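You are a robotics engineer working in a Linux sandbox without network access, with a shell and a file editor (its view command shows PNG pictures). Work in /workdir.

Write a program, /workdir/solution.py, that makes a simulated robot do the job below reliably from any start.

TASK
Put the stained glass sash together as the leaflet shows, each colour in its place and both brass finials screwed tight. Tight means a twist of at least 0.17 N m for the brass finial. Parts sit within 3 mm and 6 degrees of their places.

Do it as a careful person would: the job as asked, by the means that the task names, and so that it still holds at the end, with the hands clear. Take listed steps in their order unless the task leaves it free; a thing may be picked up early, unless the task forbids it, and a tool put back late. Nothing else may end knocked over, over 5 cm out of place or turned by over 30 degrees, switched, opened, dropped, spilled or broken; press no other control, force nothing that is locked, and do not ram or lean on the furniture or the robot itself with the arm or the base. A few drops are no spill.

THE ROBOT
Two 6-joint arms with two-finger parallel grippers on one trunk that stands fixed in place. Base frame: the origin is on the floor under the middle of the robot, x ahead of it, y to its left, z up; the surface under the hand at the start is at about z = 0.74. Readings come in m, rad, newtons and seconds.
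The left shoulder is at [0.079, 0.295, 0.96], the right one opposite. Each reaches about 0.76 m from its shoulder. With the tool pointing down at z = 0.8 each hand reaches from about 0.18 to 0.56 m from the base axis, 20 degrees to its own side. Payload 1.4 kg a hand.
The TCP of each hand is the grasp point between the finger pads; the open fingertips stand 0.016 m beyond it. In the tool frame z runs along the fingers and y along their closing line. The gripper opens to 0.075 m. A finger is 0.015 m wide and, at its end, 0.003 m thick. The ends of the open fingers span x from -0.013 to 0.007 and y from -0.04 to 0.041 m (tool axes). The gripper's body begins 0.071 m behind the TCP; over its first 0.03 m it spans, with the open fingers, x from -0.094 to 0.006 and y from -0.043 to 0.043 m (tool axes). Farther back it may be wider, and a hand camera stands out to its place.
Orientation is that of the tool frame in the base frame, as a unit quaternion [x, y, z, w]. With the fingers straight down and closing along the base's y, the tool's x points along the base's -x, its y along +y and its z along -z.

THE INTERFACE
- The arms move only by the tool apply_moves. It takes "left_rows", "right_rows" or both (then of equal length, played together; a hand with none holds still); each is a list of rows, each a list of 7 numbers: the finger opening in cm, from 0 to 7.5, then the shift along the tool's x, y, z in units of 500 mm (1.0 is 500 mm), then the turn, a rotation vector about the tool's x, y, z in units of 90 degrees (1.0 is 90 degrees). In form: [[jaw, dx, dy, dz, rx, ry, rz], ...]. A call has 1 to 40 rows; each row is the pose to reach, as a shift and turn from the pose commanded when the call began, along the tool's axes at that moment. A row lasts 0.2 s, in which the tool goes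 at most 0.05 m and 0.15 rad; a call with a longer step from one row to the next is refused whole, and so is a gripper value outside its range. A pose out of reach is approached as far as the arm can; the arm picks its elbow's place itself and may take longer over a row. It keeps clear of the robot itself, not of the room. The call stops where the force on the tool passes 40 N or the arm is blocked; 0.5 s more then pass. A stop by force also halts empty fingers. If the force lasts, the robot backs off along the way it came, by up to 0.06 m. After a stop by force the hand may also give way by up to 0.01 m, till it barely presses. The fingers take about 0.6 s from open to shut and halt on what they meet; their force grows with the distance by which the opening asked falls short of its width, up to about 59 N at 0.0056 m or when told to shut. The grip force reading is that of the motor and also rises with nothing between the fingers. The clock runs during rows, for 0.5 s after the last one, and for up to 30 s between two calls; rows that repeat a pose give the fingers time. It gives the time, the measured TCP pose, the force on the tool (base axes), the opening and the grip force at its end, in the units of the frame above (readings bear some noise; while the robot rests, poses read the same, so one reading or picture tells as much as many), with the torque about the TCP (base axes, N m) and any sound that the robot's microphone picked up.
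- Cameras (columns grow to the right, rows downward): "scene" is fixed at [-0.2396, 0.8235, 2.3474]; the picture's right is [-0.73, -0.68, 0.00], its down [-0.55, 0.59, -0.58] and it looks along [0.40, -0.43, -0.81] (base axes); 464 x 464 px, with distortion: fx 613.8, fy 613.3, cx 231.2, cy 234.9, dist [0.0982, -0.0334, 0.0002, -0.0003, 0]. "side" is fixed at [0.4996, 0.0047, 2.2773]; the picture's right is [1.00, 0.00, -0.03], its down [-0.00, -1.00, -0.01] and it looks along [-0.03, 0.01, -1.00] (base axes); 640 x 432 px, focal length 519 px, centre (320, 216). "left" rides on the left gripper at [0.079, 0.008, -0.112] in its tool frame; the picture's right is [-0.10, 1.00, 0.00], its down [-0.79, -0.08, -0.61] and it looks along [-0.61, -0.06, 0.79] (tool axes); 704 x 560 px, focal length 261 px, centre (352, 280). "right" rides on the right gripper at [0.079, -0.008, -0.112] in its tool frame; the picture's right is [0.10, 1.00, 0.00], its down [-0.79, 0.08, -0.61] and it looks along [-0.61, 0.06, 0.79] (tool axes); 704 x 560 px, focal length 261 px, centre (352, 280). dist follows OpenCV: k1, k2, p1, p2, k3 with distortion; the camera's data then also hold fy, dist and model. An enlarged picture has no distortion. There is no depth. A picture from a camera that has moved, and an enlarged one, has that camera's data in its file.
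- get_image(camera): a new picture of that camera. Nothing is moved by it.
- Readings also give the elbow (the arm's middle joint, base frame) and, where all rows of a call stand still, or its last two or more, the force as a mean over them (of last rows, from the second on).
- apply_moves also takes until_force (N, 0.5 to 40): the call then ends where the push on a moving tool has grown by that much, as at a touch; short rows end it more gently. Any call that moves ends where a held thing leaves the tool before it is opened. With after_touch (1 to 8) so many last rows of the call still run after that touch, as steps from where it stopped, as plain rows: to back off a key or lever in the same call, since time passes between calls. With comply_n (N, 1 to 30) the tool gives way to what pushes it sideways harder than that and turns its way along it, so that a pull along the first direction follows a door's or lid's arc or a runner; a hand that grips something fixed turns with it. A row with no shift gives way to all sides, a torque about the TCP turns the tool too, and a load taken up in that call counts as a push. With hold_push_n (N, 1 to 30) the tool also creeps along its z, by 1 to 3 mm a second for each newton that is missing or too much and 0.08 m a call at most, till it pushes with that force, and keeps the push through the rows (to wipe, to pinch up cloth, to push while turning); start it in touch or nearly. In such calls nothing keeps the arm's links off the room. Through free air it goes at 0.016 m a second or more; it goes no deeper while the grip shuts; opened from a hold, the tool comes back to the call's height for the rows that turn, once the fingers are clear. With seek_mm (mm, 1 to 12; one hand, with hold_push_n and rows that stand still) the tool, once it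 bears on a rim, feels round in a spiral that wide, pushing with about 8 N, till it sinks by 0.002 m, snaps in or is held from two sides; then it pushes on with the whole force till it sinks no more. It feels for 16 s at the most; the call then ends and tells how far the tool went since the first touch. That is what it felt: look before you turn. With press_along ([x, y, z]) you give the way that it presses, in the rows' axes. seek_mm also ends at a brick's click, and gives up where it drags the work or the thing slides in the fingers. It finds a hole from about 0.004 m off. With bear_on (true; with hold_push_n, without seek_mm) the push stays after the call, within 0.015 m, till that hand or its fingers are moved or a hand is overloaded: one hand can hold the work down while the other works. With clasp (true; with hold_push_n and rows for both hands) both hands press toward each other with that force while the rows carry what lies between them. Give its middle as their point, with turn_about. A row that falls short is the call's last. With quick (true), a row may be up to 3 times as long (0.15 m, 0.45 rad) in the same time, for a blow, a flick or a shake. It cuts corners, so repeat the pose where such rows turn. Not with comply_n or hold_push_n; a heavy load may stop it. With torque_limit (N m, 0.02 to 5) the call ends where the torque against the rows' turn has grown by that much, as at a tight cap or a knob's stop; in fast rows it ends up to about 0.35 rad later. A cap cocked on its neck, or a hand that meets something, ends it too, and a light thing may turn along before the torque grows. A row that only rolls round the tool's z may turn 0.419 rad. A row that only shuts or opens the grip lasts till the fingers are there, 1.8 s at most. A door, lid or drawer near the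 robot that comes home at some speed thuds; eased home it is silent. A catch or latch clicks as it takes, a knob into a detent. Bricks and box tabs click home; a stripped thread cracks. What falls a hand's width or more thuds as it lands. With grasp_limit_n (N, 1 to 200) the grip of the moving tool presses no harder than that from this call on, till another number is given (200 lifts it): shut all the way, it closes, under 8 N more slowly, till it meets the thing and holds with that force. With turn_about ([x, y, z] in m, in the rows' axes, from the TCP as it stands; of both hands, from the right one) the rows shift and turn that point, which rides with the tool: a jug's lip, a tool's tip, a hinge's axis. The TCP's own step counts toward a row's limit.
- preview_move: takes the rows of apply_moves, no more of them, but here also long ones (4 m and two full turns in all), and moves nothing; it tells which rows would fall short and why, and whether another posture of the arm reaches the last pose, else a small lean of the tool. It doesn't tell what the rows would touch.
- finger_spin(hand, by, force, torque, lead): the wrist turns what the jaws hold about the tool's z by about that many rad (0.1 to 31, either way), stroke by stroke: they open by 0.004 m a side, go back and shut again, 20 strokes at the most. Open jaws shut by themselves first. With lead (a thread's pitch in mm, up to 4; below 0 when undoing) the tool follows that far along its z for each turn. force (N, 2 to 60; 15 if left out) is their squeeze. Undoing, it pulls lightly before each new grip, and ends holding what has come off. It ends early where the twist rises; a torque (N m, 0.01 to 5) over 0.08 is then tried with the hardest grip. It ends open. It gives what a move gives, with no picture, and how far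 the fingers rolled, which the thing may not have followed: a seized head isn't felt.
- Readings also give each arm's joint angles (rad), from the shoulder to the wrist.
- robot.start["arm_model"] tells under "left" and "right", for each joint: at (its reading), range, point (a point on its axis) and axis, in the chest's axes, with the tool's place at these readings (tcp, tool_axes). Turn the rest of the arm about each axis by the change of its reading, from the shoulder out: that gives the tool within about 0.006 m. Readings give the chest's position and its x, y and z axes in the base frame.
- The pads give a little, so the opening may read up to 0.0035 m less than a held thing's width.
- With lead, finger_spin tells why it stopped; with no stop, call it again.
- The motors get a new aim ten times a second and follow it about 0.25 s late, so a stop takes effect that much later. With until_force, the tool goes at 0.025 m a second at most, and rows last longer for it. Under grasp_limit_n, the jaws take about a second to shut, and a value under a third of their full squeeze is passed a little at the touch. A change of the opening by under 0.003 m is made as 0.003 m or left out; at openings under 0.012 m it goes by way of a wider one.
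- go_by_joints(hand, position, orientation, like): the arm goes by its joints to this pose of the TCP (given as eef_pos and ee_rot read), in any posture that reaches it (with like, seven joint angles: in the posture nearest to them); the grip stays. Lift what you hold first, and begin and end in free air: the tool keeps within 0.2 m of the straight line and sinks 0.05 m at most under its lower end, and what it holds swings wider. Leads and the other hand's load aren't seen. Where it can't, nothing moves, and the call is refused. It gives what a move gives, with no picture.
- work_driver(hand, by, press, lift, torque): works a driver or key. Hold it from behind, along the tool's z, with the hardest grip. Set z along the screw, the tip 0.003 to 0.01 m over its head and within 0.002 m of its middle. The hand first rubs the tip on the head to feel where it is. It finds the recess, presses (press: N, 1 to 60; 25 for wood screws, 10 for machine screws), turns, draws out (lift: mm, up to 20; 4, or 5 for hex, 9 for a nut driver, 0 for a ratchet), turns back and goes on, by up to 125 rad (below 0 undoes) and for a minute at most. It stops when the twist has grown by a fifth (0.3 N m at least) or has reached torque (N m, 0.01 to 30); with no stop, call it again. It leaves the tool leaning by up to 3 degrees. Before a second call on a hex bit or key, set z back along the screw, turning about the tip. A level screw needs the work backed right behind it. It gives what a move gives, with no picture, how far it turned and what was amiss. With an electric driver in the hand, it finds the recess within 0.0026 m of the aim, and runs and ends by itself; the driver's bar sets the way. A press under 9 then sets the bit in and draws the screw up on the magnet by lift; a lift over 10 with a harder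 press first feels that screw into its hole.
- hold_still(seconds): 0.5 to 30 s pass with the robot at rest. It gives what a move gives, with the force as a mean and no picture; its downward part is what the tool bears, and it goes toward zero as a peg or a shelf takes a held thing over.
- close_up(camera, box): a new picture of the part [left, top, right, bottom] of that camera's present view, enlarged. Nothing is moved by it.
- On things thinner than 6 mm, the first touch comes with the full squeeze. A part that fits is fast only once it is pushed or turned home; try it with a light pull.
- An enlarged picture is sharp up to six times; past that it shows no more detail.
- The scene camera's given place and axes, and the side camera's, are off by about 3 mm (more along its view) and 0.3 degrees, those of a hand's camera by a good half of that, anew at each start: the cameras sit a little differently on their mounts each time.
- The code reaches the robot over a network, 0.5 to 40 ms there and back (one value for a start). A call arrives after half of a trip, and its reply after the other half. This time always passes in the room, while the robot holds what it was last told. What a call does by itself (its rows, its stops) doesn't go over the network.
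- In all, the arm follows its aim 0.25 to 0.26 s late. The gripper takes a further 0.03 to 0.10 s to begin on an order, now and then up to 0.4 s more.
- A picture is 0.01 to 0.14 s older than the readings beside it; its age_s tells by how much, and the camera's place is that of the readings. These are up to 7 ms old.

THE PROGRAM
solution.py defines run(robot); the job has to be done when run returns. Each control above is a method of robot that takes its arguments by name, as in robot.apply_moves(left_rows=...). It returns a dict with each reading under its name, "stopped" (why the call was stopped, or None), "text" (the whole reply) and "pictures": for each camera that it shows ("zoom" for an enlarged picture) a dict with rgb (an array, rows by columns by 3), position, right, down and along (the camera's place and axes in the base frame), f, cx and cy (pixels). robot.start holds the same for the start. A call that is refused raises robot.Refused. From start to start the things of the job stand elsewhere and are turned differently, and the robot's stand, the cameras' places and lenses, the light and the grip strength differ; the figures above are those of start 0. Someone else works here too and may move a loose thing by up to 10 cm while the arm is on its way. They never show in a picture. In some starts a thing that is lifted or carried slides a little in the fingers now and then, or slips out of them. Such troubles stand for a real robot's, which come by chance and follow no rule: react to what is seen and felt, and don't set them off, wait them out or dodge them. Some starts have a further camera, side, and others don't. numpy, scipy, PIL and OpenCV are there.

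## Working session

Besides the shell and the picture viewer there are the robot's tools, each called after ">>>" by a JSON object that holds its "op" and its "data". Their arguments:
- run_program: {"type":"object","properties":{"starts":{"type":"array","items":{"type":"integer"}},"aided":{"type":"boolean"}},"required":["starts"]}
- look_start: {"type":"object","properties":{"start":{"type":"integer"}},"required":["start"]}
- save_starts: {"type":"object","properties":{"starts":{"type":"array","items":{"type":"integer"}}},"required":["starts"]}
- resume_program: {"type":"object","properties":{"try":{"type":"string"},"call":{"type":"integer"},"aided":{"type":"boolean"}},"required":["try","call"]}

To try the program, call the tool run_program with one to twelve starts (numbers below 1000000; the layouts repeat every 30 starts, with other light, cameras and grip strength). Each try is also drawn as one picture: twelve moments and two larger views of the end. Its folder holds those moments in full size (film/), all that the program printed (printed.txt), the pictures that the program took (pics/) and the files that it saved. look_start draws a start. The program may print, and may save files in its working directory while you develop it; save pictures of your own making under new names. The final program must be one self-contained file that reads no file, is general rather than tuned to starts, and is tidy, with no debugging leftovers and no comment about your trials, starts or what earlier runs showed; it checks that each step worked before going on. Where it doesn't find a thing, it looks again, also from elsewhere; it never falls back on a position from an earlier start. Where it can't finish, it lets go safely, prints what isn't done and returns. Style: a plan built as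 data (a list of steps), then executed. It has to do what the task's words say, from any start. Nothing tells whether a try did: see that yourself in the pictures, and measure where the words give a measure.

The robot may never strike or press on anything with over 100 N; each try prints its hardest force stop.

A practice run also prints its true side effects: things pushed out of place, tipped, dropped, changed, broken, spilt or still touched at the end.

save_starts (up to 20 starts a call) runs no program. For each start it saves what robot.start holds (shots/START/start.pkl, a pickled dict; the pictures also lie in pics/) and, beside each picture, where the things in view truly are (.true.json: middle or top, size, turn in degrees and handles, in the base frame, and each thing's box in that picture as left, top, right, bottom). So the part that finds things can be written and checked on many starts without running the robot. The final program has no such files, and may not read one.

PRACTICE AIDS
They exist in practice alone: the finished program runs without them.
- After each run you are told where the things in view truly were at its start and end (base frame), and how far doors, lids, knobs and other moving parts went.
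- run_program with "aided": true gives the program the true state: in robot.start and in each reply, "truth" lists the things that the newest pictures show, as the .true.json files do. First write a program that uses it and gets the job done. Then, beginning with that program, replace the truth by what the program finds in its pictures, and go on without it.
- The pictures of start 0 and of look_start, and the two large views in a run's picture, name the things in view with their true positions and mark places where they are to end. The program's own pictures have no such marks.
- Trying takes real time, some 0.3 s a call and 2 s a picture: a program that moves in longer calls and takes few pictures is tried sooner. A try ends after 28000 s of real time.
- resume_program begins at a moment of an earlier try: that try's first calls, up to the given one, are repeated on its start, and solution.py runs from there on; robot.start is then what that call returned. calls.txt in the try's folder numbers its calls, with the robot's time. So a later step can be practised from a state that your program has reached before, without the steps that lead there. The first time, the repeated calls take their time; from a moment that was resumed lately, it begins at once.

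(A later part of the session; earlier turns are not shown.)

View /workdir/scratch/a.png

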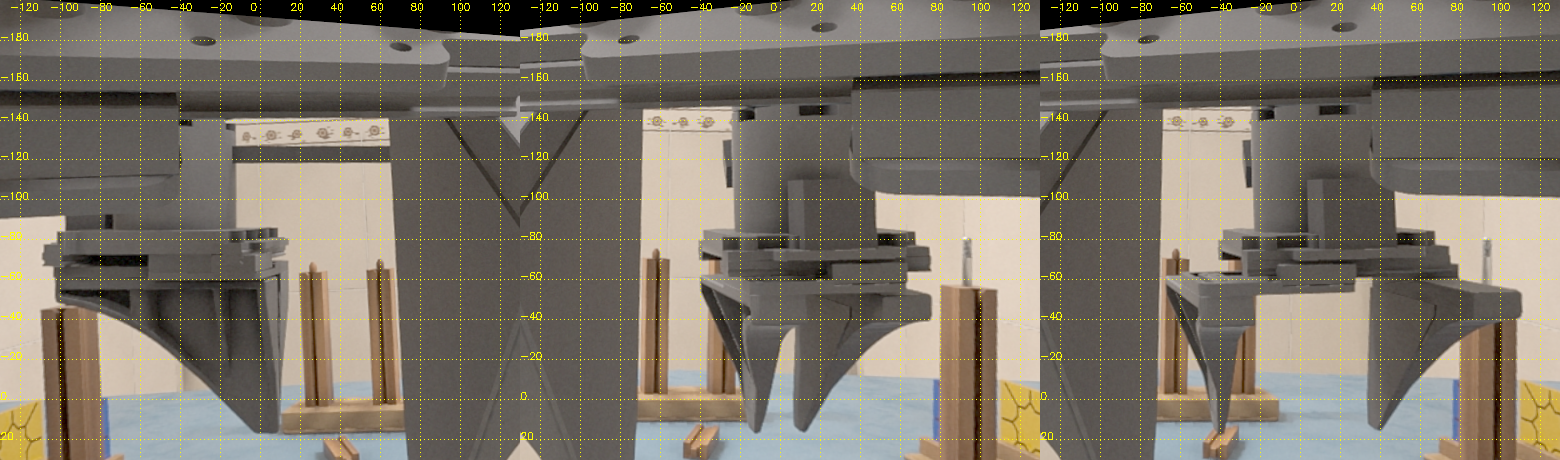

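View /workdir/scratch/b.png

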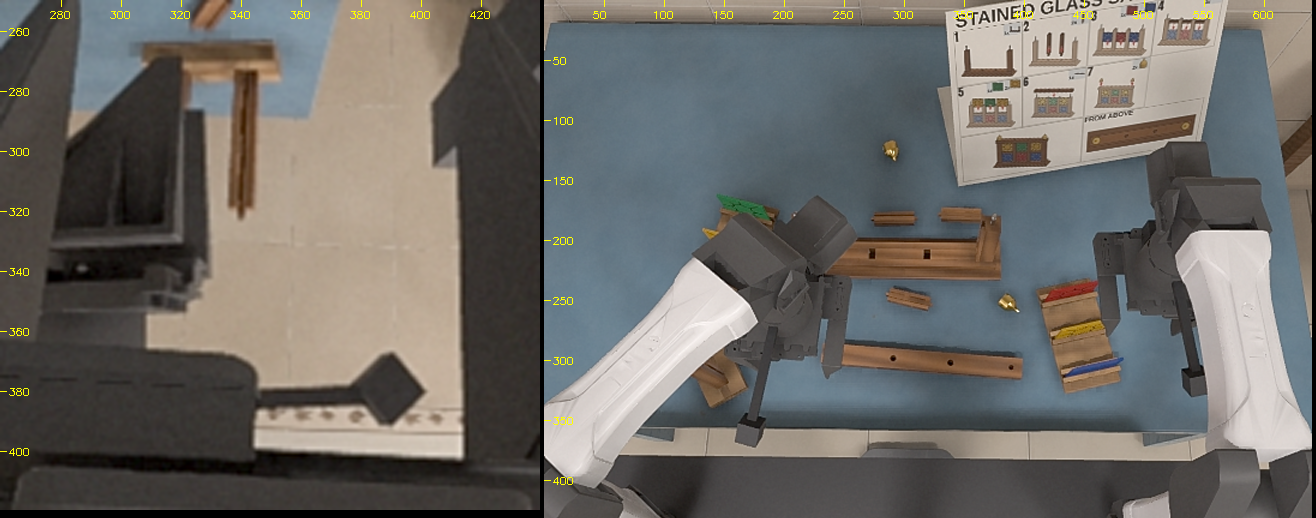

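```bash
cd /workdir; ls -la . dev scratch runs; wc -l dev/*.py
```

```text
.:
total 44
drwxr-xr-x  8 agent agent 4096 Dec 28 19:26 .
drwxr-xr-x 22 root  root  4096 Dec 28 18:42 ..
drwxr-xr-x  2 agent agent 4096 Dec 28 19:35 dev
drwxr-xr-x  2 agent agent 4096 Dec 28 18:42 pics
drwxr-xr-x  8 agent agent 4096 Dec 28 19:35 runs
drwxr-xr-x  2 agent agent 4096 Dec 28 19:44 scratch
drwxr-xr-x 32 agent agent 4096 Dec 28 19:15 shots
-rw-r--r--  1 agent agent 7803 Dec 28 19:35 solution.py
drwxr-xr-x  3 agent agent 4096 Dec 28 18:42 start0

dev:
total 40
drwxr-xr-x 2 agent agent 4096 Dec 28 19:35 .
drwxr-xr-x 8 agent agent 4096 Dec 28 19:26 ..
-rw-r--r-- 1 agent agent 1635 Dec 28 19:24 ex1.py
-rw-r--r-- 1 agent agent 2649 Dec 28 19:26 ex2.py
-rw-r--r-- 1 agent agent 2201 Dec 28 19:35 ex3.py
-rw-r--r-- 1 agent agent 3287 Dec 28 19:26 ex_base.py
-rw-r--r-- 1 agent agent 3950 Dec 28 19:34 geom.py
-rw-r--r-- 1 agent agent 2384 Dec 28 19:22 kin.py
-rw-r--r-- 1 agent agent 4007 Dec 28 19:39 models_dev.py
-rw-r--r-- 1 agent agent 3998 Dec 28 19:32 vision_dev.py

runs:
total 32
drwxr-xr-x 8 agent agent 4096 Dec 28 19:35 .
drwxr-xr-x 8 agent agent 4096 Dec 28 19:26 ..
drwxr-xr-x 3 agent agent 4096 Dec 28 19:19 003_start1
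drwxr-xr-x 4 agent agent 4096 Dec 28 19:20 004_start0
drwxr-xr-x 4 agent agent 4096 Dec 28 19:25 005_start0
drwxr-xr-x 4 agent agent 4096 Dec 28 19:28 006_start0
drwxr-xr-x 4 agent agent 4096 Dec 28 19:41 007_start15
drwxr-xr-x 4 agent agent 4096 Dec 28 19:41 007_start20

scratch:
total 38268
drwxr-xr-x 2 agent agent    4096 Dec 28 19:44 .
drwxr-xr-x 8 agent agent    4096 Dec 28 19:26 ..
-rw-r--r-- 1 agent agent  944589 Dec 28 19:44 a.png
-rw-r--r-- 1 agent agent     666 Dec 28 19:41 a3.py
-rw-r--r-- 1 agent agent    2144 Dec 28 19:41 a4.py
-rw-r--r-- 1 agent agent  820936 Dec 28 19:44 b.png
-rw-r--r-- 1 agent agent 1361273 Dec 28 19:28 c.png
-rw-r--r-- 1 agent agent    5880 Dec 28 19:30 cams.pkl
-rw-r--r-- 1 agent agent     822 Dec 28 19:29 crop.py
-rw-r--r-- 1 agent agent    1362 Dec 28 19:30 f1.py
-rw-r--r-- 1 agent agent    3986 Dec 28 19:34 f2.py
-rw-r--r-- 1 agent agent    2645 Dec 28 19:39 f3.py
-rw-r--r-- 1 agent agent    9336 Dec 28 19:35 fit2.pkl
-rw-r--r-- 1 agent agent    1198 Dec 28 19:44 g1.py
-rw-r--r-- 1 agent agent    1610 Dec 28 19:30 lib.py
-rw-r--r-- 1 agent agent 2244023 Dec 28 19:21 m0.png
-rw-r--r-- 1 agent agent 2148558 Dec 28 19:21 m1.png
-rw-r--r-- 1 agent agent     708 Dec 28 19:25 mo.py
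-rw-r--r-- 1 agent agent     927 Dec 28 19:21 mont.py
-rw-r--r-- 1 agent agent  466228 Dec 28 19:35 ov2_005_003.png
-rw-r--r-- 1 agent agent  450585 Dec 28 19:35 ov2_005_004.png
-rw-r--r-- 1 agent agent  488747 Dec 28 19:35 ov2_005_007.png
-rw-r--r-- 1 agent agent  410482 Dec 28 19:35 ov2_005_008.png
-rw-r--r-- 1 agent agent  479395 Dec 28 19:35 ov2_005_010.png
-rw-r--r-- 1 agent agent  416673 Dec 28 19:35 ov2_005_011.png
-rw-r--r-- 1 agent agent  516136 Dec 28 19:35 ov2_005_013.png
-rw-r--r-- 1 agent agent  487498 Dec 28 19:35 ov2_005_014.png
-rw-r--r-- 1 agent agent  524841 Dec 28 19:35 ov2_005_017.png
-rw-r--r-- 1 agent agent  472517 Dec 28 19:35 ov2_005_018.png
-rw-r--r-- 1 agent agent  492635 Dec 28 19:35 ov2_005_019.png
-rw-r--r-- 1 agent agent  459257 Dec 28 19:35 ov2_005_022.png
-rw-r--r-- 1 agent agent  421922 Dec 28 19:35 ov2_005_023.png
-rw-r--r-- 1 agent agent  472128 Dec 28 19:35 ov2_005_026.png
-rw-r--r-- 1 agent agent  461235 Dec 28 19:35 ov2_006_021.png
-rw-r--r-- 1 agent agent  427329 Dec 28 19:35 ov2_006_022.png
-rw-r--r-- 1 agent agent  454352 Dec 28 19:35 ov2_006_030.png
-rw-r--r-- 1 agent agent  426818 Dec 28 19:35 ov2_006_031.png
-rw-r--r-- 1 agent agent  513320 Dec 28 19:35 ov2_006_053.png
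-rw-r--r-- 1 agent agent  424680 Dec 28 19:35 ov2_006_054.png
-rw-r--r-- 1 agent agent  499323 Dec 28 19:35 ov2_006_056.png
-rw-r--r-- 1 agent agent  419233 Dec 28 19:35 ov2_006_057.png
-rw-r--r-- 1 agent agent  586759 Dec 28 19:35 ov2_006_061.png
-rw-r--r-- 1 agent agent  484949 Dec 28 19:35 ov2_006_062.png
-rw-r--r-- 1 agent agent  566838 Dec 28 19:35 ov2_006_064.png
-rw-r--r-- 1 agent agent  428468 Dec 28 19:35 ov2_006_065.png
-rw-r--r-- 1 agent agent  584926 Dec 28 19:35 ov2_006_069.png
-rw-r--r-- 1 agent agent  538131 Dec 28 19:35 ov2_006_070.png
-rw-r--r-- 1 agent agent  586141 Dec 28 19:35 ov2_006_071.png
-rw-r--r-- 1 agent agent  522636 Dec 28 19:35 ov2_006_072.png
-rw-r--r-- 1 agent agent  597782 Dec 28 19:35 ov2_006_076.png
-rw-r--r-- 1 agent agent  577509 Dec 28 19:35 ov2_006_077.png
-rw-r--r-- 1 agent agent  467705 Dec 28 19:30 ov_005_003_left.png
-rw-r--r-- 1 agent agent  494171 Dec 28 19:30 ov_005_007_left.png
-rw-r--r-- 1 agent agent  483504 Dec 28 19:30 ov_005_010_left.png
-rw-r--r-- 1 agent agent  516793 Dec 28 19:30 ov_005_013_left.png
-rw-r--r-- 1 agent agent  525802 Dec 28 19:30 ov_005_017_left.png
-rw-r--r-- 1 agent agent  467782 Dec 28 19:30 ov_005_022_left.png
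-rw-r--r-- 1 agent agent  472304 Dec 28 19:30 ov_005_026_left.png
-rw-r--r-- 1 agent agent  625605 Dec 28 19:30 ov_005_065_right.png
-rw-r--r-- 1 agent agent  619930 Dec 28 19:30 ov_005_067_right.png
-rw-r--r-- 1 agent agent  476108 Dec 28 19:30 ov_005_068_left.png
-rw-r--r-- 1 agent agent  621649 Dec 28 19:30 ov_005_071_right.png
-rw-r--r-- 1 agent agent  643327 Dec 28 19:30 ov_006_006_right.png
-rw-r--r-- 1 agent agent  627000 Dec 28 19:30 ov_006_009_right.png
-rw-r--r-- 1 agent agent  623876 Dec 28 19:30 ov_006_013_right.png
-rw-r--r-- 1 agent agent  622308 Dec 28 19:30 ov_006_016_right.png
-rw-r--r-- 1 agent agent  463674 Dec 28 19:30 ov_006_021_left.png
-rw-r--r-- 1 agent agent  457337 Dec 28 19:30 ov_006_030_left.png
-rw-r--r-- 1 agent agent  457375 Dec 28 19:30 ov_006_033_left.png
-rw-r--r-- 1 agent agent  465228 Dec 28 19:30 ov_006_037_left.png
-rw-r--r-- 1 agent agent  488152 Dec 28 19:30 ov_006_043_left.png
-rw-r--r-- 1 agent agent  606762 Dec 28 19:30 ov_006_045_right.png
-rw-r--r-- 1 agent agent  610026 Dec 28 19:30 ov_006_048_right.png
-rw-r--r-- 1 agent agent  515890 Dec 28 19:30 ov_006_053_right.png
-rw-r--r-- 1 agent agent  502299 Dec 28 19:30 ov_006_056_right.png
-rw-r--r-- 1 agent agent  587773 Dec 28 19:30 ov_006_061_right.png
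-rw-r--r-- 1 agent agent  569270 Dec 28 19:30 ov_006_064_right.png
-rw-r--r-- 1 agent agent  584774 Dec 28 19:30 ov_006_069_right.png
-rw-r--r-- 1 agent agent  586225 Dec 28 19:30 ov_006_071_right.png
-rw-r--r-- 1 agent agent  597774 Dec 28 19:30 ov_006_076_right.png
-rw-r--r-- 1 agent agent     578 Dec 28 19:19 sum.py
-rw-r--r-- 1 agent agent     412 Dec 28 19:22 t1.py
   32 dev/ex1.py
   51 dev/ex2.py
   35 dev/ex3.py
   57 dev/ex_base.py
   76 dev/geom.py
   61 dev/kin.py
   49 dev/models_dev.py
   74 dev/vision_dev.py
  435 total
```

```bash
cd /workdir; cat dev/kin.py dev/ex_base.py dev/geom.py
```

```text
import numpy as np
from scipy.spatial.transform import Rotation

UP = np.array([0.0, 0.0, 1.0])
SIDE = {"left": 1.0, "right": -1.0}
JOINT_LO = np.array([-2.583, -1.536, 0.035, -1.536, 0.035, -2.059])
JOINT_HI = np.array([3.019, 2.059, 3.054, 1.536, 3.107, 2.059])
UPPER_ARM, FOREARM, FOREARM_BEND = 0.264, np.hypot(0.245, 0.06), np.arctan2(0.06, 0.245)
WRIST_LINK, TCP_FROM_WRIST = 0.074, np.array([0.044, 0.0, 0.1663])
SHOULDER_Z, SHOULDER_OUT = 0.96, 0.02

def rot(axis, angle):
    return Rotation.from_rotvec(np.asarray(axis, float) * angle).as_matrix()

def pose(R=None, p=(0, 0, 0)):
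    T = np.eye(4)
    if R is not None:
        T[:3, :3] = R
    T[:3, 3] = p
    return T

def inv(T):
    return pose(T[:3, :3].T, -T[:3, :3].T @ T[:3, 3])

def arm_base(hand):
    return np.array([0.06, 0.3 * SIDE[hand], SHOULDER_Z])

def fk(hand, q):
    s = SIDE[hand]
    a = -s * q[0]
    er, et = np.array([np.cos(a), np.sin(a), 0]), np.array([-np.sin(a), np.cos(a), 0])
    d = lambda t: np.sin(t) * er + np.cos(t) * UP
    sh = arm_base(hand) + SHOULDER_OUT * er
    el = sh + UPPER_ARM * d(q[1])
    w5 = el + FOREARM * d(q[1] + q[2] - FOREARM_BEND)
    t = q[1] + q[2] + q[3]
    w6 = w5 + WRIST_LINK * d(t)
    R0 = np.column_stack([np.cross(et, d(t)), et, d(t)])
    R = R0 @ rot([1, 0, 0], -s * (q[4] - np.pi / 2)) @ rot([0, 0, 1], -s * q[5])
    return pose(R, w6 + R @ TCP_FROM_WRIST), np.array([sh, el, w5, w6])

def ik(hand, T):
    s = SIDE[hand]
    R = T[:3, :3]
    w6 = T[:3, 3] - R @ TCP_FROM_WRIST - arm_base(hand)
    a = np.arctan2(w6[1], w6[0])
    er, et = np.array([np.cos(a), np.sin(a), 0]), np.array([-np.sin(a), np.cos(a), 0])
    z = R[:, 2]
    t = np.arctan2(z @ er, z[2]) % (2 * np.pi)
    q5 = np.pi / 2 + s * np.arcsin(np.clip(z @ et, -1, 1))
    r, h = w6 @ er - SHOULDER_OUT - WRIST_LINK * np.sin(t), w6[2] - WRIST_LINK * np.cos(t)
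    c = (r * r + h * h - UPPER_ARM ** 2 - FOREARM ** 2) / (2 * UPPER_ARM * FOREARM)
    if abs(c) > 1:
        return None
    bend = np.arccos(c)
    q1 = np.arctan2(r, h) - np.arctan2(FOREARM * np.sin(bend), UPPER_ARM + FOREARM * c)
    q2 = bend + FOREARM_BEND
    d = np.sin(t) * er + np.cos(t) * UP
    R1 = np.column_stack([np.cross(et, d), et, d]) @ rot([1, 0, 0], -s * (q5 - np.pi / 2))
    q6 = -s * np.arctan2(R[:, 0] @ R1[:, 1], R[:, 0] @ R1[:, 0])
    return np.array([-s * a, q1, q2, t - q1 - q2, q5, q6])
import pickle, time
np.set_printoptions(precision=4, suppress=True, linewidth=200)
DOWN = np.diag([-1.0, 1.0, -1.0])
def tool(p, yaw=0, tilt=0, lean=0):
    return pose(rot(UP, np.radians(yaw)) @ DOWN @ rot([0, 1, 0], -np.radians(tilt)) @ rot([1, 0, 0], np.radians(lean)), p)
def rv(R): return Rotation.from_matrix(R).as_rotvec()
class Ex:
    def __init__(s, robot):
        s.r = robot; s.last = robot.start; s.log = []; s.n = 0
        s.cmd = {h: s.meas(h) for h in SIDE}; s.jaw = {h: 7.5 for h in SIDE}
    def meas(s, h):
        return pose(Rotation.from_quat(s.last[h + "_ee_rot"]).as_matrix(), s.last[h + "_eef_pos"])
    def move(s, h, T, jaw=None, step=0.04, hold=1, quiet=False, **kw):
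        if jaw is not None: s.jaw[h] = jaw
        D = inv(s.cmd[h]) @ T
        w = rv(D[:3, :3])
        n = max(1, int(np.ceil(max(np.linalg.norm(D[:3, 3]) / step, np.linalg.norm(w) / 0.13))))
        rows = [[s.jaw[h], *(D[:3, 3] * f / 0.5), *(w * f / (np.pi / 2))] for f in list(np.arange(1, n + 1) / n) + [1] * hold]
        t0 = time.time()
        r = s.r.apply_moves(**{h + "_rows": [[float(v) for v in x] for x in rows]}, **kw)
        s.last = r; s.cmd[h] = T; s.n += 1
        M = s.meas(h)
        s.log.append(dict(kind='move', hand=h, cmd=T, r={k: v for k, v in r.items() if k != 'pictures'}))
        if not quiet: print(s.n, h, "t", r["t"], "stop", r["stopped"], "err mm", (M[:3, 3] - T[:3, 3]) * 1000, "deg", np.degrees(rv(M[:3, :3] @ T[:3, :3].T)), "F", r[h + "_wrist_force"], 'w', r[h+'_grip_width'], list(r.get("pictures", {})), "ik", ik(h, T) is not None, 'wall %.1f' % (time.time() - t0))
        return r
    def pic(s, cam, box=None, tag=''):
        t0 = time.time()
        r = s.r.get_image(camera=cam) if box is None else s.r.close_up(camera=cam, box=[int(b) for b in box])
        s.n += 1
        p = r["pictures"][cam if box is None else "zoom"]
        s.log.append(dict(kind='pic', n=s.n, cam=cam, tag=tag, box=box, pic={k: v for k, v in p.items()}, truth=r.get('truth'), r={k: v for k, v in s.last.items() if k != 'pictures'}))
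        print(s.n, 'pic', cam, tag, 'wall %.1f' % (time.time() - t0))
        return p
    def zoom_at(s, cam, p0, P, half, tag=''):
        d = np.asarray(P) - p0['position']
        u, v = np.array([d @ p0['right'], d @ p0['down']]) / (d @ p0['along']) * p0['f'] + [p0['cx'], p0['cy']]
        H, W = p0['rgb'].shape[:2]
        hw, hh = half * W / H, half
        u = np.clip(u, hw, W - hw); v = np.clip(v, hh, H - hh)
        return s.pic(cam, [u - hw, v - hh, u + hw, v + hh], tag)
    def save(s):
        for e in s.log:
            if e['kind'] == 'pic': e['pic'].pop('rgb', None)
        pickle.dump(s.log, open('log.pkl', 'wb'))
    def servo(s, h, T, jaw=None, n=2):
        s.move(h, T, jaw, quiet=True)
        for i in range(n):
            M = s.meas(h); C = s.cmd[h].copy()
            C[:3, 3] += T[:3, 3] - M[:3, 3]; C[:3, :3] = T[:3, :3] @ M[:3, :3].T @ C[:3, :3]
            s.move(h, C, quiet=i < n - 1)
    def rel(s, h, d, **kw):
        C = s.cmd[h].copy(); C[:3, 3] += d
        return s.move(h, C, **kw)
    def grip(s, h, jaw, **kw):
        return s.move(h, s.cmd[h], jaw, hold=2, **kw)
    def look(s, h, P, half, tag=''):
        p0 = s.pic(h, tag=tag); s.zoom_at(h, p0, P, half, tag); return p0
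import cv2
from scipy.spatial import ConvexHull

def unit(v):
    return v / np.maximum(np.linalg.norm(v, axis=-1, keepdims=True), 1e-12)

def apply(T, P):
    return np.asarray(P) @ T[:3, :3].T + T[:3, 3]

def box(x, y, z):
    return np.array([[a, b, c] for a in x for b in y for c in z], float)

def pm(width, middle=0.0):
    return (middle - width / 2, middle + width / 2)

def lathe(profile, x=0.0, n=20):
    a = np.arange(n) * 2 * np.pi / n
    return np.array([[x + r * np.cos(t), r * np.sin(t), z] for r, z in profile for t in a])

class Shape:
    """A union of convex solids, with points sampled along the edges that can show in a picture."""

    def __init__(self, solids, holes=(), spacing=0.002):
        self.solids = [np.asarray(v, float) for v, _ in solids]
        hulls = [ConvexHull(v) for v in self.solids]
        planes = [h.equations[np.unique(np.round(h.equations, 6) + 0.0, axis=0, return_index=True)[1]] for h in hulls]
        self.planes = np.vstack(planes)
        self.first_plane = np.cumsum([0] + [len(p) for p in planes[:-1]])
        self.corners = np.vstack(self.solids)
        rows, self.source = [], []
        for k, (hull, (_, material)) in enumerate(zip(hulls, solids)):
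            for f, (face, beside) in enumerate(zip(hull.simplices, hull.neighbors)):
                for c, g in enumerate(beside):
                    n1, n2 = hull.equations[f, :3], hull.equations[g, :3]
                    if g > f and n1 @ n2 < 0.99999:
                        i, j = np.delete(face, c)
                        a, b = hull.points[i], hull.points[j]
                        count = max(1, int(np.linalg.norm(b - a) / spacing))
                        for t in (np.arange(count) + 0.5) / count:
                            rows.append([*(a + t * (b - a)), *unit(b - a), *n1, *n2, material, n1 @ n2 > 0.85])
                            self.source.append((k, i, j, t))
        rows = np.array(rows)
        keep = self._is_crease(rows[:, :3], rows[:, 3:6], rows[:, 6:9])
        self.source = [s for s, k in zip(self.source, keep) if k]
        rows = list(rows[keep])
        for hn, outline in enumerate(holes):
            for hi, (a, b) in enumerate(zip(outline, np.roll(outline, -1, axis=0))):
                count = max(1, int(2 * np.linalg.norm(b - a) / spacing))
                for t in (np.arange(count) + 0.5) / count:
                    rows.append([*(a + t * (b - a)), *unit(b - a), *UP, *np.cross(unit(b - a), UP), HOLE, False])
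                    self.source.append((len(solids) + hn, hi, (hi + 1) % len(outline), t))
        rows = np.array(rows)
        self.points, self.tangents, self.n1, self.n2 = (rows[:, i:i + 3] for i in (0, 3, 6, 9))
        self.material, self.rounded = rows[:, 12].astype(int), rows[:, 13] > 0

    def depth(self, P):
        """How far each point lies outside the shape (below zero: inside)."""
        d = P @ self.planes[:, :3].T + self.planes[:, 3]
        return np.maximum.reduceat(d, self.first_plane, axis=1).min(axis=1)

    def _is_crease(self, P, T, N):
        B = np.cross(T, N)
        ring = np.array([self.depth(P + 2e-4 * (np.cos(a) * N + np.sin(a) * B)) < 0
                         for a in (np.arange(24) + 0.5) * np.pi / 12]).sum(axis=0)
        return (ring != 12) & (ring < 22)

    def hits(self, origin, rays):
        """Where each ray from origin first enters the shape, in units of the ray's length (inf: never)."""
        height = self.planes[:, :3] @ origin + self.planes[:, 3]
        slope = rays @ self.planes[:, :3].T
        t = -height / np.where(np.abs(slope) < 1e-12, 1e-12, slope)
        enter = np.maximum.reduceat(np.where(slope < 0, t, -np.inf), self.first_plane, axis=1)
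        leave = np.minimum.reduceat(np.where(slope >= 0, t, np.inf), self.first_plane, axis=1)
        return np.where((enter < leave) & (leave > 0), enter, np.inf).min(axis=1)

WOOD, PALE, STEEL, BRASS, RED, GREEN, BLUE, YELLOW, DARK, HOLE = range(10)
```

```bash
cd /workdir; cat dev/models_dev.py dev/vision_dev.py; cat scratch/lib.py
```

```text
D0=dict(base_t=.008,base_r=.002,rail_l=.306,rail_w=.04,rail_h=.024,st_out=.150,st_in=.126,st_w=.024,ch_in=.1205,ch_w=.024,top=.160,groove=.0053,mouth=.0092,lead=.004,
 stud_x=.138,stud_r=.003,stud_top=.195,mort_x=.0435,mort_l=.011,mort_w=.017,
 u_l=.020,u_web=.010,u_h=.136,ten_h=.015,ten_l=.010,ten_w=.016,pin_r=.0037,pin_cyl=.007,pin_tip=.001,u_foot=.006,
 c_body=.066,c_tw=.0038,c_th=.008,c_gb=.0064,c_gm=.0092,c_gd=.003,
 h_r1=.0037,h_r2=.0044,
 f_r=.0125,f_h=.012,f_r2=.009,f_h2=.019,f_r3=.0035,f_h3=.024,
 r_l=.08,r_w=.16,r_t=.006,r_h=.02,r_cl=.076,r_in=.0028,r_out=.009,r_pitch=.06,r_r=.002,b_h=.023)
def slab(lx,ly,h,r):
    pts=[]
    for sx in (-1,1):
        for sy in (-1,1):
            for sz,z in ((-1,r),(1,h-r)):
                for e in (0,30,60,90):
                    for a in (0,30,60,90):
                        e_,a_=np.radians(e),np.radians(a)
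                        if e==90 and a>0: continue
                        pts.append([sx*(lx/2-r+r*np.cos(e_)*np.cos(a_)),sy*(ly/2-r+r*np.cos(e_)*np.sin(a_)),z+sz*r*np.sin(e_)])
    return np.array(pts)
def cheek(xs,side,w,z0,z1,d):
    return np.array([[x,side*y,z] for x in xs for y,z in ((d['groove']/2,z0),(w/2,z0),(w/2,z1),(d['mouth']/2,z1),(d['groove']/2,z1-d['lead']))])
def rect(x,lx,ly,z): return np.array([[x-lx/2,-ly/2,z],[x+lx/2,-ly/2,z],[x+lx/2,ly/2,z],[x-lx/2,ly/2,z]])
def solids(d):
    S={}
    f=[(slab(.326,.07,d['base_t'],d['base_r']),WOOD),(box(pm(d['rail_l']),pm(d['rail_w']),(d['base_t'],d['rail_h'])),WOOD)]
    for s in (-1,1):
        f.append((box((s*d['st_in'],s*d['st_out']),pm(d['st_w']),(d['rail_h'],d['top'])),WOOD))
        for t in (-1,1): f.append((cheek((s*d['ch_in'],s*d['st_in']),t,d['st_w'],d['rail_h'],d['top'],d),WOOD))
        f.append((lathe([(d['stud_r'],d['top']),(d['stud_r'],d['stud_top']-.001),(d['stud_r']-.001,d['stud_top'])],s*d['stud_x']),STEEL))
    S['sash frame']=(f,[rect(s*d['mort_x'],d['mort_l'],d['mort_w'],d['rail_h']) for s in (-1,1)])
    z0=d['ten_h']; z1=z0+d['u_h']
    u=[(box(pm(d['u_web']),pm(.024),(z0,z1)),WOOD),(box(pm(d['ten_l']),pm(d['ten_w']),(0,z0)),WOOD),(lathe([(d['pin_r'],z1),(d['pin_r'],z1+d['pin_cyl']),(d['pin_tip'],.164)]),WOOD)]
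    for s in (-1,1):
        for t in (-1,1): u.append((cheek((s*d['u_web']/2,s*d['u_l']/2),t,.024,z0,z1,d),WOOD))
    S['upright bar']=(u,[])
    c=[(box(pm(d['c_body']),pm(d['c_gb']),(d['c_gd'],.014-d['c_gd'])),WOOD),(box(pm(.076),pm(d['c_tw']),pm(d['c_th'],.007)),WOOD)]
    for t in (-1,1): c.append((np.array([[x,t*y,z] for x in pm(d['c_body']) for y,z in ((.01,0),(.01,.014),(d['c_gm']/2,.014),(d['c_gb']/2,.014-d['c_gd']),(d['c_gb']/2,d['c_gd']),(d['c_gm']/2,0))]),WOOD))
    S['cross bar']=(c,[])
    S['head rail']=([(box(pm(.306),pm(.03),(0,.02)),WOOD)],[lathe([(r,.02)],s*x,16) for s in (-1,1) for r,x in ((d['h_r1'],d['stud_x']),(d['h_r2'],d['mort_x']))])
    S['brass finial']=([(lathe([(d['f_r'],0),(d['f_r'],d['f_h']),(d['f_r2'],d['f_h2']),(d['f_r3'],d['f_h3'])]),BRASS),(lathe([(d['f_r3'],d['f_h3']),(.0005,.032)]),BRASS)],[])
    for n,m in (('red',RED),('green',GREEN),('blue',BLUE),('yellow',YELLOW)): S[n+' pane']=([(box(pm(.076),pm(.004),(0,.064)),m)],[])
    r=[(slab(d['r_l'],d['r_w'],d['r_t'],d['r_r']),PALE)]
    for k in (-1,0,1):
        for t in (-1,1): r.append((box(pm(d['r_cl']),(k*d['r_pitch']+t*d['r_in'],k*d['r_pitch']+t*d['r_out']),(d['r_t'],d['r_h'])),PALE))
    S['pane rack']=(r,[])
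    S['mullion block']=([(box(pm(.06),pm(.13),(0,d['b_h'])),PALE)],[])
    return S
D0.update(base_t=.008,base_r=.0035,rail_l=.306,rail_w=.04,rail_h=.026,st_out=.148,st_in=.1261,st_w=.0239,ch_in=.1211,top=.163,groove=.005,mouth=.009,lead=.0033,stud_x=.136,stud_top=.195,mort_x=.0437,mort_l=.0104,mort_w=.0165,
 u_h=.137,ten_h=.017,pin_r=.0043,pin_cyl=.005,pin_tip=.0016,c_body=.0657,c_tw=.004,c_th=.0072,c_gb=.0067,c_gm=.0094,c_gd=.0033,h_r1=.0035,h_r2=.0045,f_r=.012,f_h=.014,f_r2=.0091,f_h2=.019,f_r3=.0026,f_h3=.0265,
 r_l=.09,r_w=.17,r_t=.006,r_r=.0029,r_h=.0195,r_cl=.0896,r_in=.0028,r_out=.0099)
TABLE=10
TABLE_Z=0.74
COLOURS=np.array([[150,92,52],[170,125,75],[140,140,140],[170,130,40],[170,30,30],[20,125,60],[30,60,160],[205,145,15],[50,50,52],[35,22,12],[85,115,138]],float)
class Body:
    def __init__(s,name,shape,T): s.name,s.shape,s.T=name,shape,T
class View:
    def __init__(s,pic):
        s.rgb=pic['rgb'].astype(np.float32); s.f=pic['f']; s.c=np.array([pic['cx'],pic['cy']])-0.5
        s.T=pose(Rotation.from_matrix(np.column_stack([pic['right'],pic['down'],pic['along']])).as_matrix(),pic['position'])
        s.size=np.array(s.rgb.shape[1::-1]); s.blockers=[]
def project(view,T,P):
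    Q=apply(inv(T),P); return Q[...,:2]/np.maximum(Q[...,2:],1e-4)*view.f+view.c,Q[...,2]
def cast(bodies,origin,rays):
    best=np.full(len(rays),np.inf); mat=np.full(len(rays),TABLE)
    for b in bodies:
        t=b.shape.hits(apply(inv(b.T),origin),rays@b.T[:3,:3])
        mat[t<best]=b.shape.material[0]; best=np.minimum(best,t)
    return best,mat
def measure(view,T,body,bodies,reach,fine,stride=1):
    sh=body.shape; C=T[:3,3]; R=body.T[:3,:3]
    P=apply(body.T,sh.points); uv,z=project(view,T,P); ray=P-C
    f1,f2=np.sum(sh.n1@R.T*ray,1)<0,np.sum(sh.n2@R.T*ray,1)<0
    ok=(z>0.03)&np.all((uv>4)&(uv<view.size-5),1)&(f1|f2)&(~sh.rounded|(f1!=f2))
    idx=np.flatnonzero(ok)[::stride]
    if len(idx)==0: return None
    t,_=cast(bodies+view.blockers,C,ray[idx]); idx=idx[t>1-0.0007/np.linalg.norm(ray[idx],axis=1)]
    if len(idx)==0: return None
    P,uv,z=P[idx],uv[idx],z[idx]
    d=project(view,T,P+1e-4*sh.tangents[idx]@R.T)[0]-uv; long=np.linalg.norm(d,axis=1)*z/view.f>3e-5
    d=unit(d); n=np.column_stack([-d[:,1],d[:,0]])
    side=[cast(bodies+view.blockers,C,np.column_stack([(uv+s*2*n-view.c)/view.f,np.ones(len(uv))])@T[:3,:3].T)[1] for s in (-1,1)]
    own=sh.material[idx]
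    for m in side: m[(m==sh.material[0])&(own==STEEL)]=STEEL
    hole=own==HOLE
    inward=np.sum((project(view,T,P-1e-4*sh.n2[idx]@R.T)[0]-uv)*n,1)>0
    side[1][hole&inward]=HOLE; side[0][hole&~inward]=HOLE
    delta=COLOURS[side[1]]-COLOURS[side[0]]
    chroma=delta-delta.mean(1,keepdims=True)
    signed=(np.linalg.norm(chroma,axis=1)>35)&(own!=STEEL)
    u=unit(np.where(hole[:,None],delta,chroma))
    keep=long&(side[0]!=DARK)&(side[1]!=DARK)&(signed|bool(fine))
    idx,P,uv,z,n,d,u,signed=(a[keep] for a in (idx,P,uv,z,n,d,u,signed))
    if len(idx)==0: return None
    s=np.arange(-reach-2,reach+3)
    prof=0
    for a in (-2,0,2):
        g=(uv[:,None]+a*d[:,None]+s[None,:,None]*n[:,None]).astype(np.float32)
        prof=prof+cv2.remap(view.rgb,g[...,0],g[...,1],cv2.INTER_LINEAR,borderMode=cv2.BORDER_REPLICATE)/3
    grad=prof[:,2:]-prof[:,:-2]
    score=np.where(signed[:,None],np.einsum('nsc,nc->ns',grad,u),np.linalg.norm(grad,axis=2)*0.5)
    a,b,c=score[:,:-2],score[:,1:-1],score[:,2:]
    peak=(b>a)&(b>=c)&(b>3)
    off=s[2:-2]+np.clip(0.5*(a-c)/np.minimum(a-2*b+c,-1e-6),-.5,.5)
    strength=np.where(peak,b*b/(b*b+12**2),0)
    top=np.argsort(-strength,1)[:,:3]
    off,strength=np.take_along_axis(off,top,1),np.take_along_axis(strength,top,1)
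    Q=apply(inv(T),P)
    G=np.column_stack([n,-np.sum(n*Q[:,:2],1)/z])*(view.f/z)[:,None]@T[:3,:3].T
    return dict(idx=idx,P=P,uv=uv,n=n,G=G,off=off,strength=strength,signed=signed)
def nudge(T,d): return pose(Rotation.from_rotvec(d[3:]).as_matrix()@T[:3,:3],T[:3,3]+d[:3])
def soft(ms,J,sigma,x):
    r=ms['off']-(J@x)[:,None]
    w=ms['strength']*np.exp(-0.5*(r/sigma)**2)
    W=w.sum(1)
    return (w*ms['off']).sum(1)/(W+1e-9), W/(W+0.3)
def overlay(view,T,bodies,path=None,which=None):
    im=np.clip(255*(view.rgb/255)**0.8,0,255).astype(np.uint8).copy()
    for b in which or bodies:
        m=measure(view,T,b,bodies,3,True)
        if m is None: continue
        good=(m['strength']*(np.abs(m['off'])<1.2)).max(1)>0.15
        for p,g in zip(m['uv'],good): cv2.circle(im,(int(p[0]*16),int(p[1]*16)),12,(0,255,0) if g else (255,0,255),-1,cv2.LINE_AA,4)
    if path: cv2.imwrite(path,im[...,::-1])
    return im
import pickle,json,glob,os,time
for f in ['kin','geom','models_dev','vision_dev']: exec(open(f'/workdir/dev/{f}.py').read())
np.set_printoptions(precision=4,suppress=True,linewidth=200)
def load(run):
    log=pickle.load(open(f'{run}/log.pkl','rb')); files=[f for f in sorted(glob.glob(f'{run}/pics/*.png')) if '/000_' not in f]
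    pics=[e for e in log if e['kind']=='pic']; assert len(pics)==len(files)
    for e,f in zip(pics,files): e['pic']['rgb']=cv2.imread(f)[...,::-1]; e['file']=f
    return pics
def truth(s):
    th={}
    for f in glob.glob(f'/workdir/shots/{s}/pics/*.true.json'):
        for t in json.load(open(f))['things']: th[(t['name'],tuple(t['centre']))]=t
    out=[]
    for t in th.values():
        R=rot(UP,np.radians(t['yaw']))
        if t['name'] in('pane rack',): continue
        if t['name']=='brass finial':
            R=R@rot([0,1,0],np.pi/2); out.append((t['name'],pose(R,np.array([*t['centre'][:2],.7525])-R[:,2]*.016)))
        else: out.append((t['name'],pose(R,[*t['centre'][:2],t['foot_top_z'][0]])))
        if t['name']=='yellow pane': out.append(('pane rack',pose(R,[*t['centre'][:2],.74])))
    return out
def gripper_block(w):
    S=[(box((-.1,.008),pm(.1),(-.17,-.068)),DARK)]
    for s in (-1,1): S.append((np.array([[x,s*(w/2+y),z] for x,ys,z in ((.005,(-.002,.005),.018),(-.005,(-.002,.005),.018),(.009,(-.002,.008),0),(.009,(-.002,.04),-.06),(.009,(-.002,.04),-.08),(-.096,(-.002,.04),-.08),(-.096,(-.002,.04),-.06)) for y in ys]),DARK))
    return Shape(S,spacing=1)
def toolT(r,h): return pose(Rotation.from_quat(r[h+'_ee_rot']).as_matrix(),r[h+'_eef_pos'])
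```

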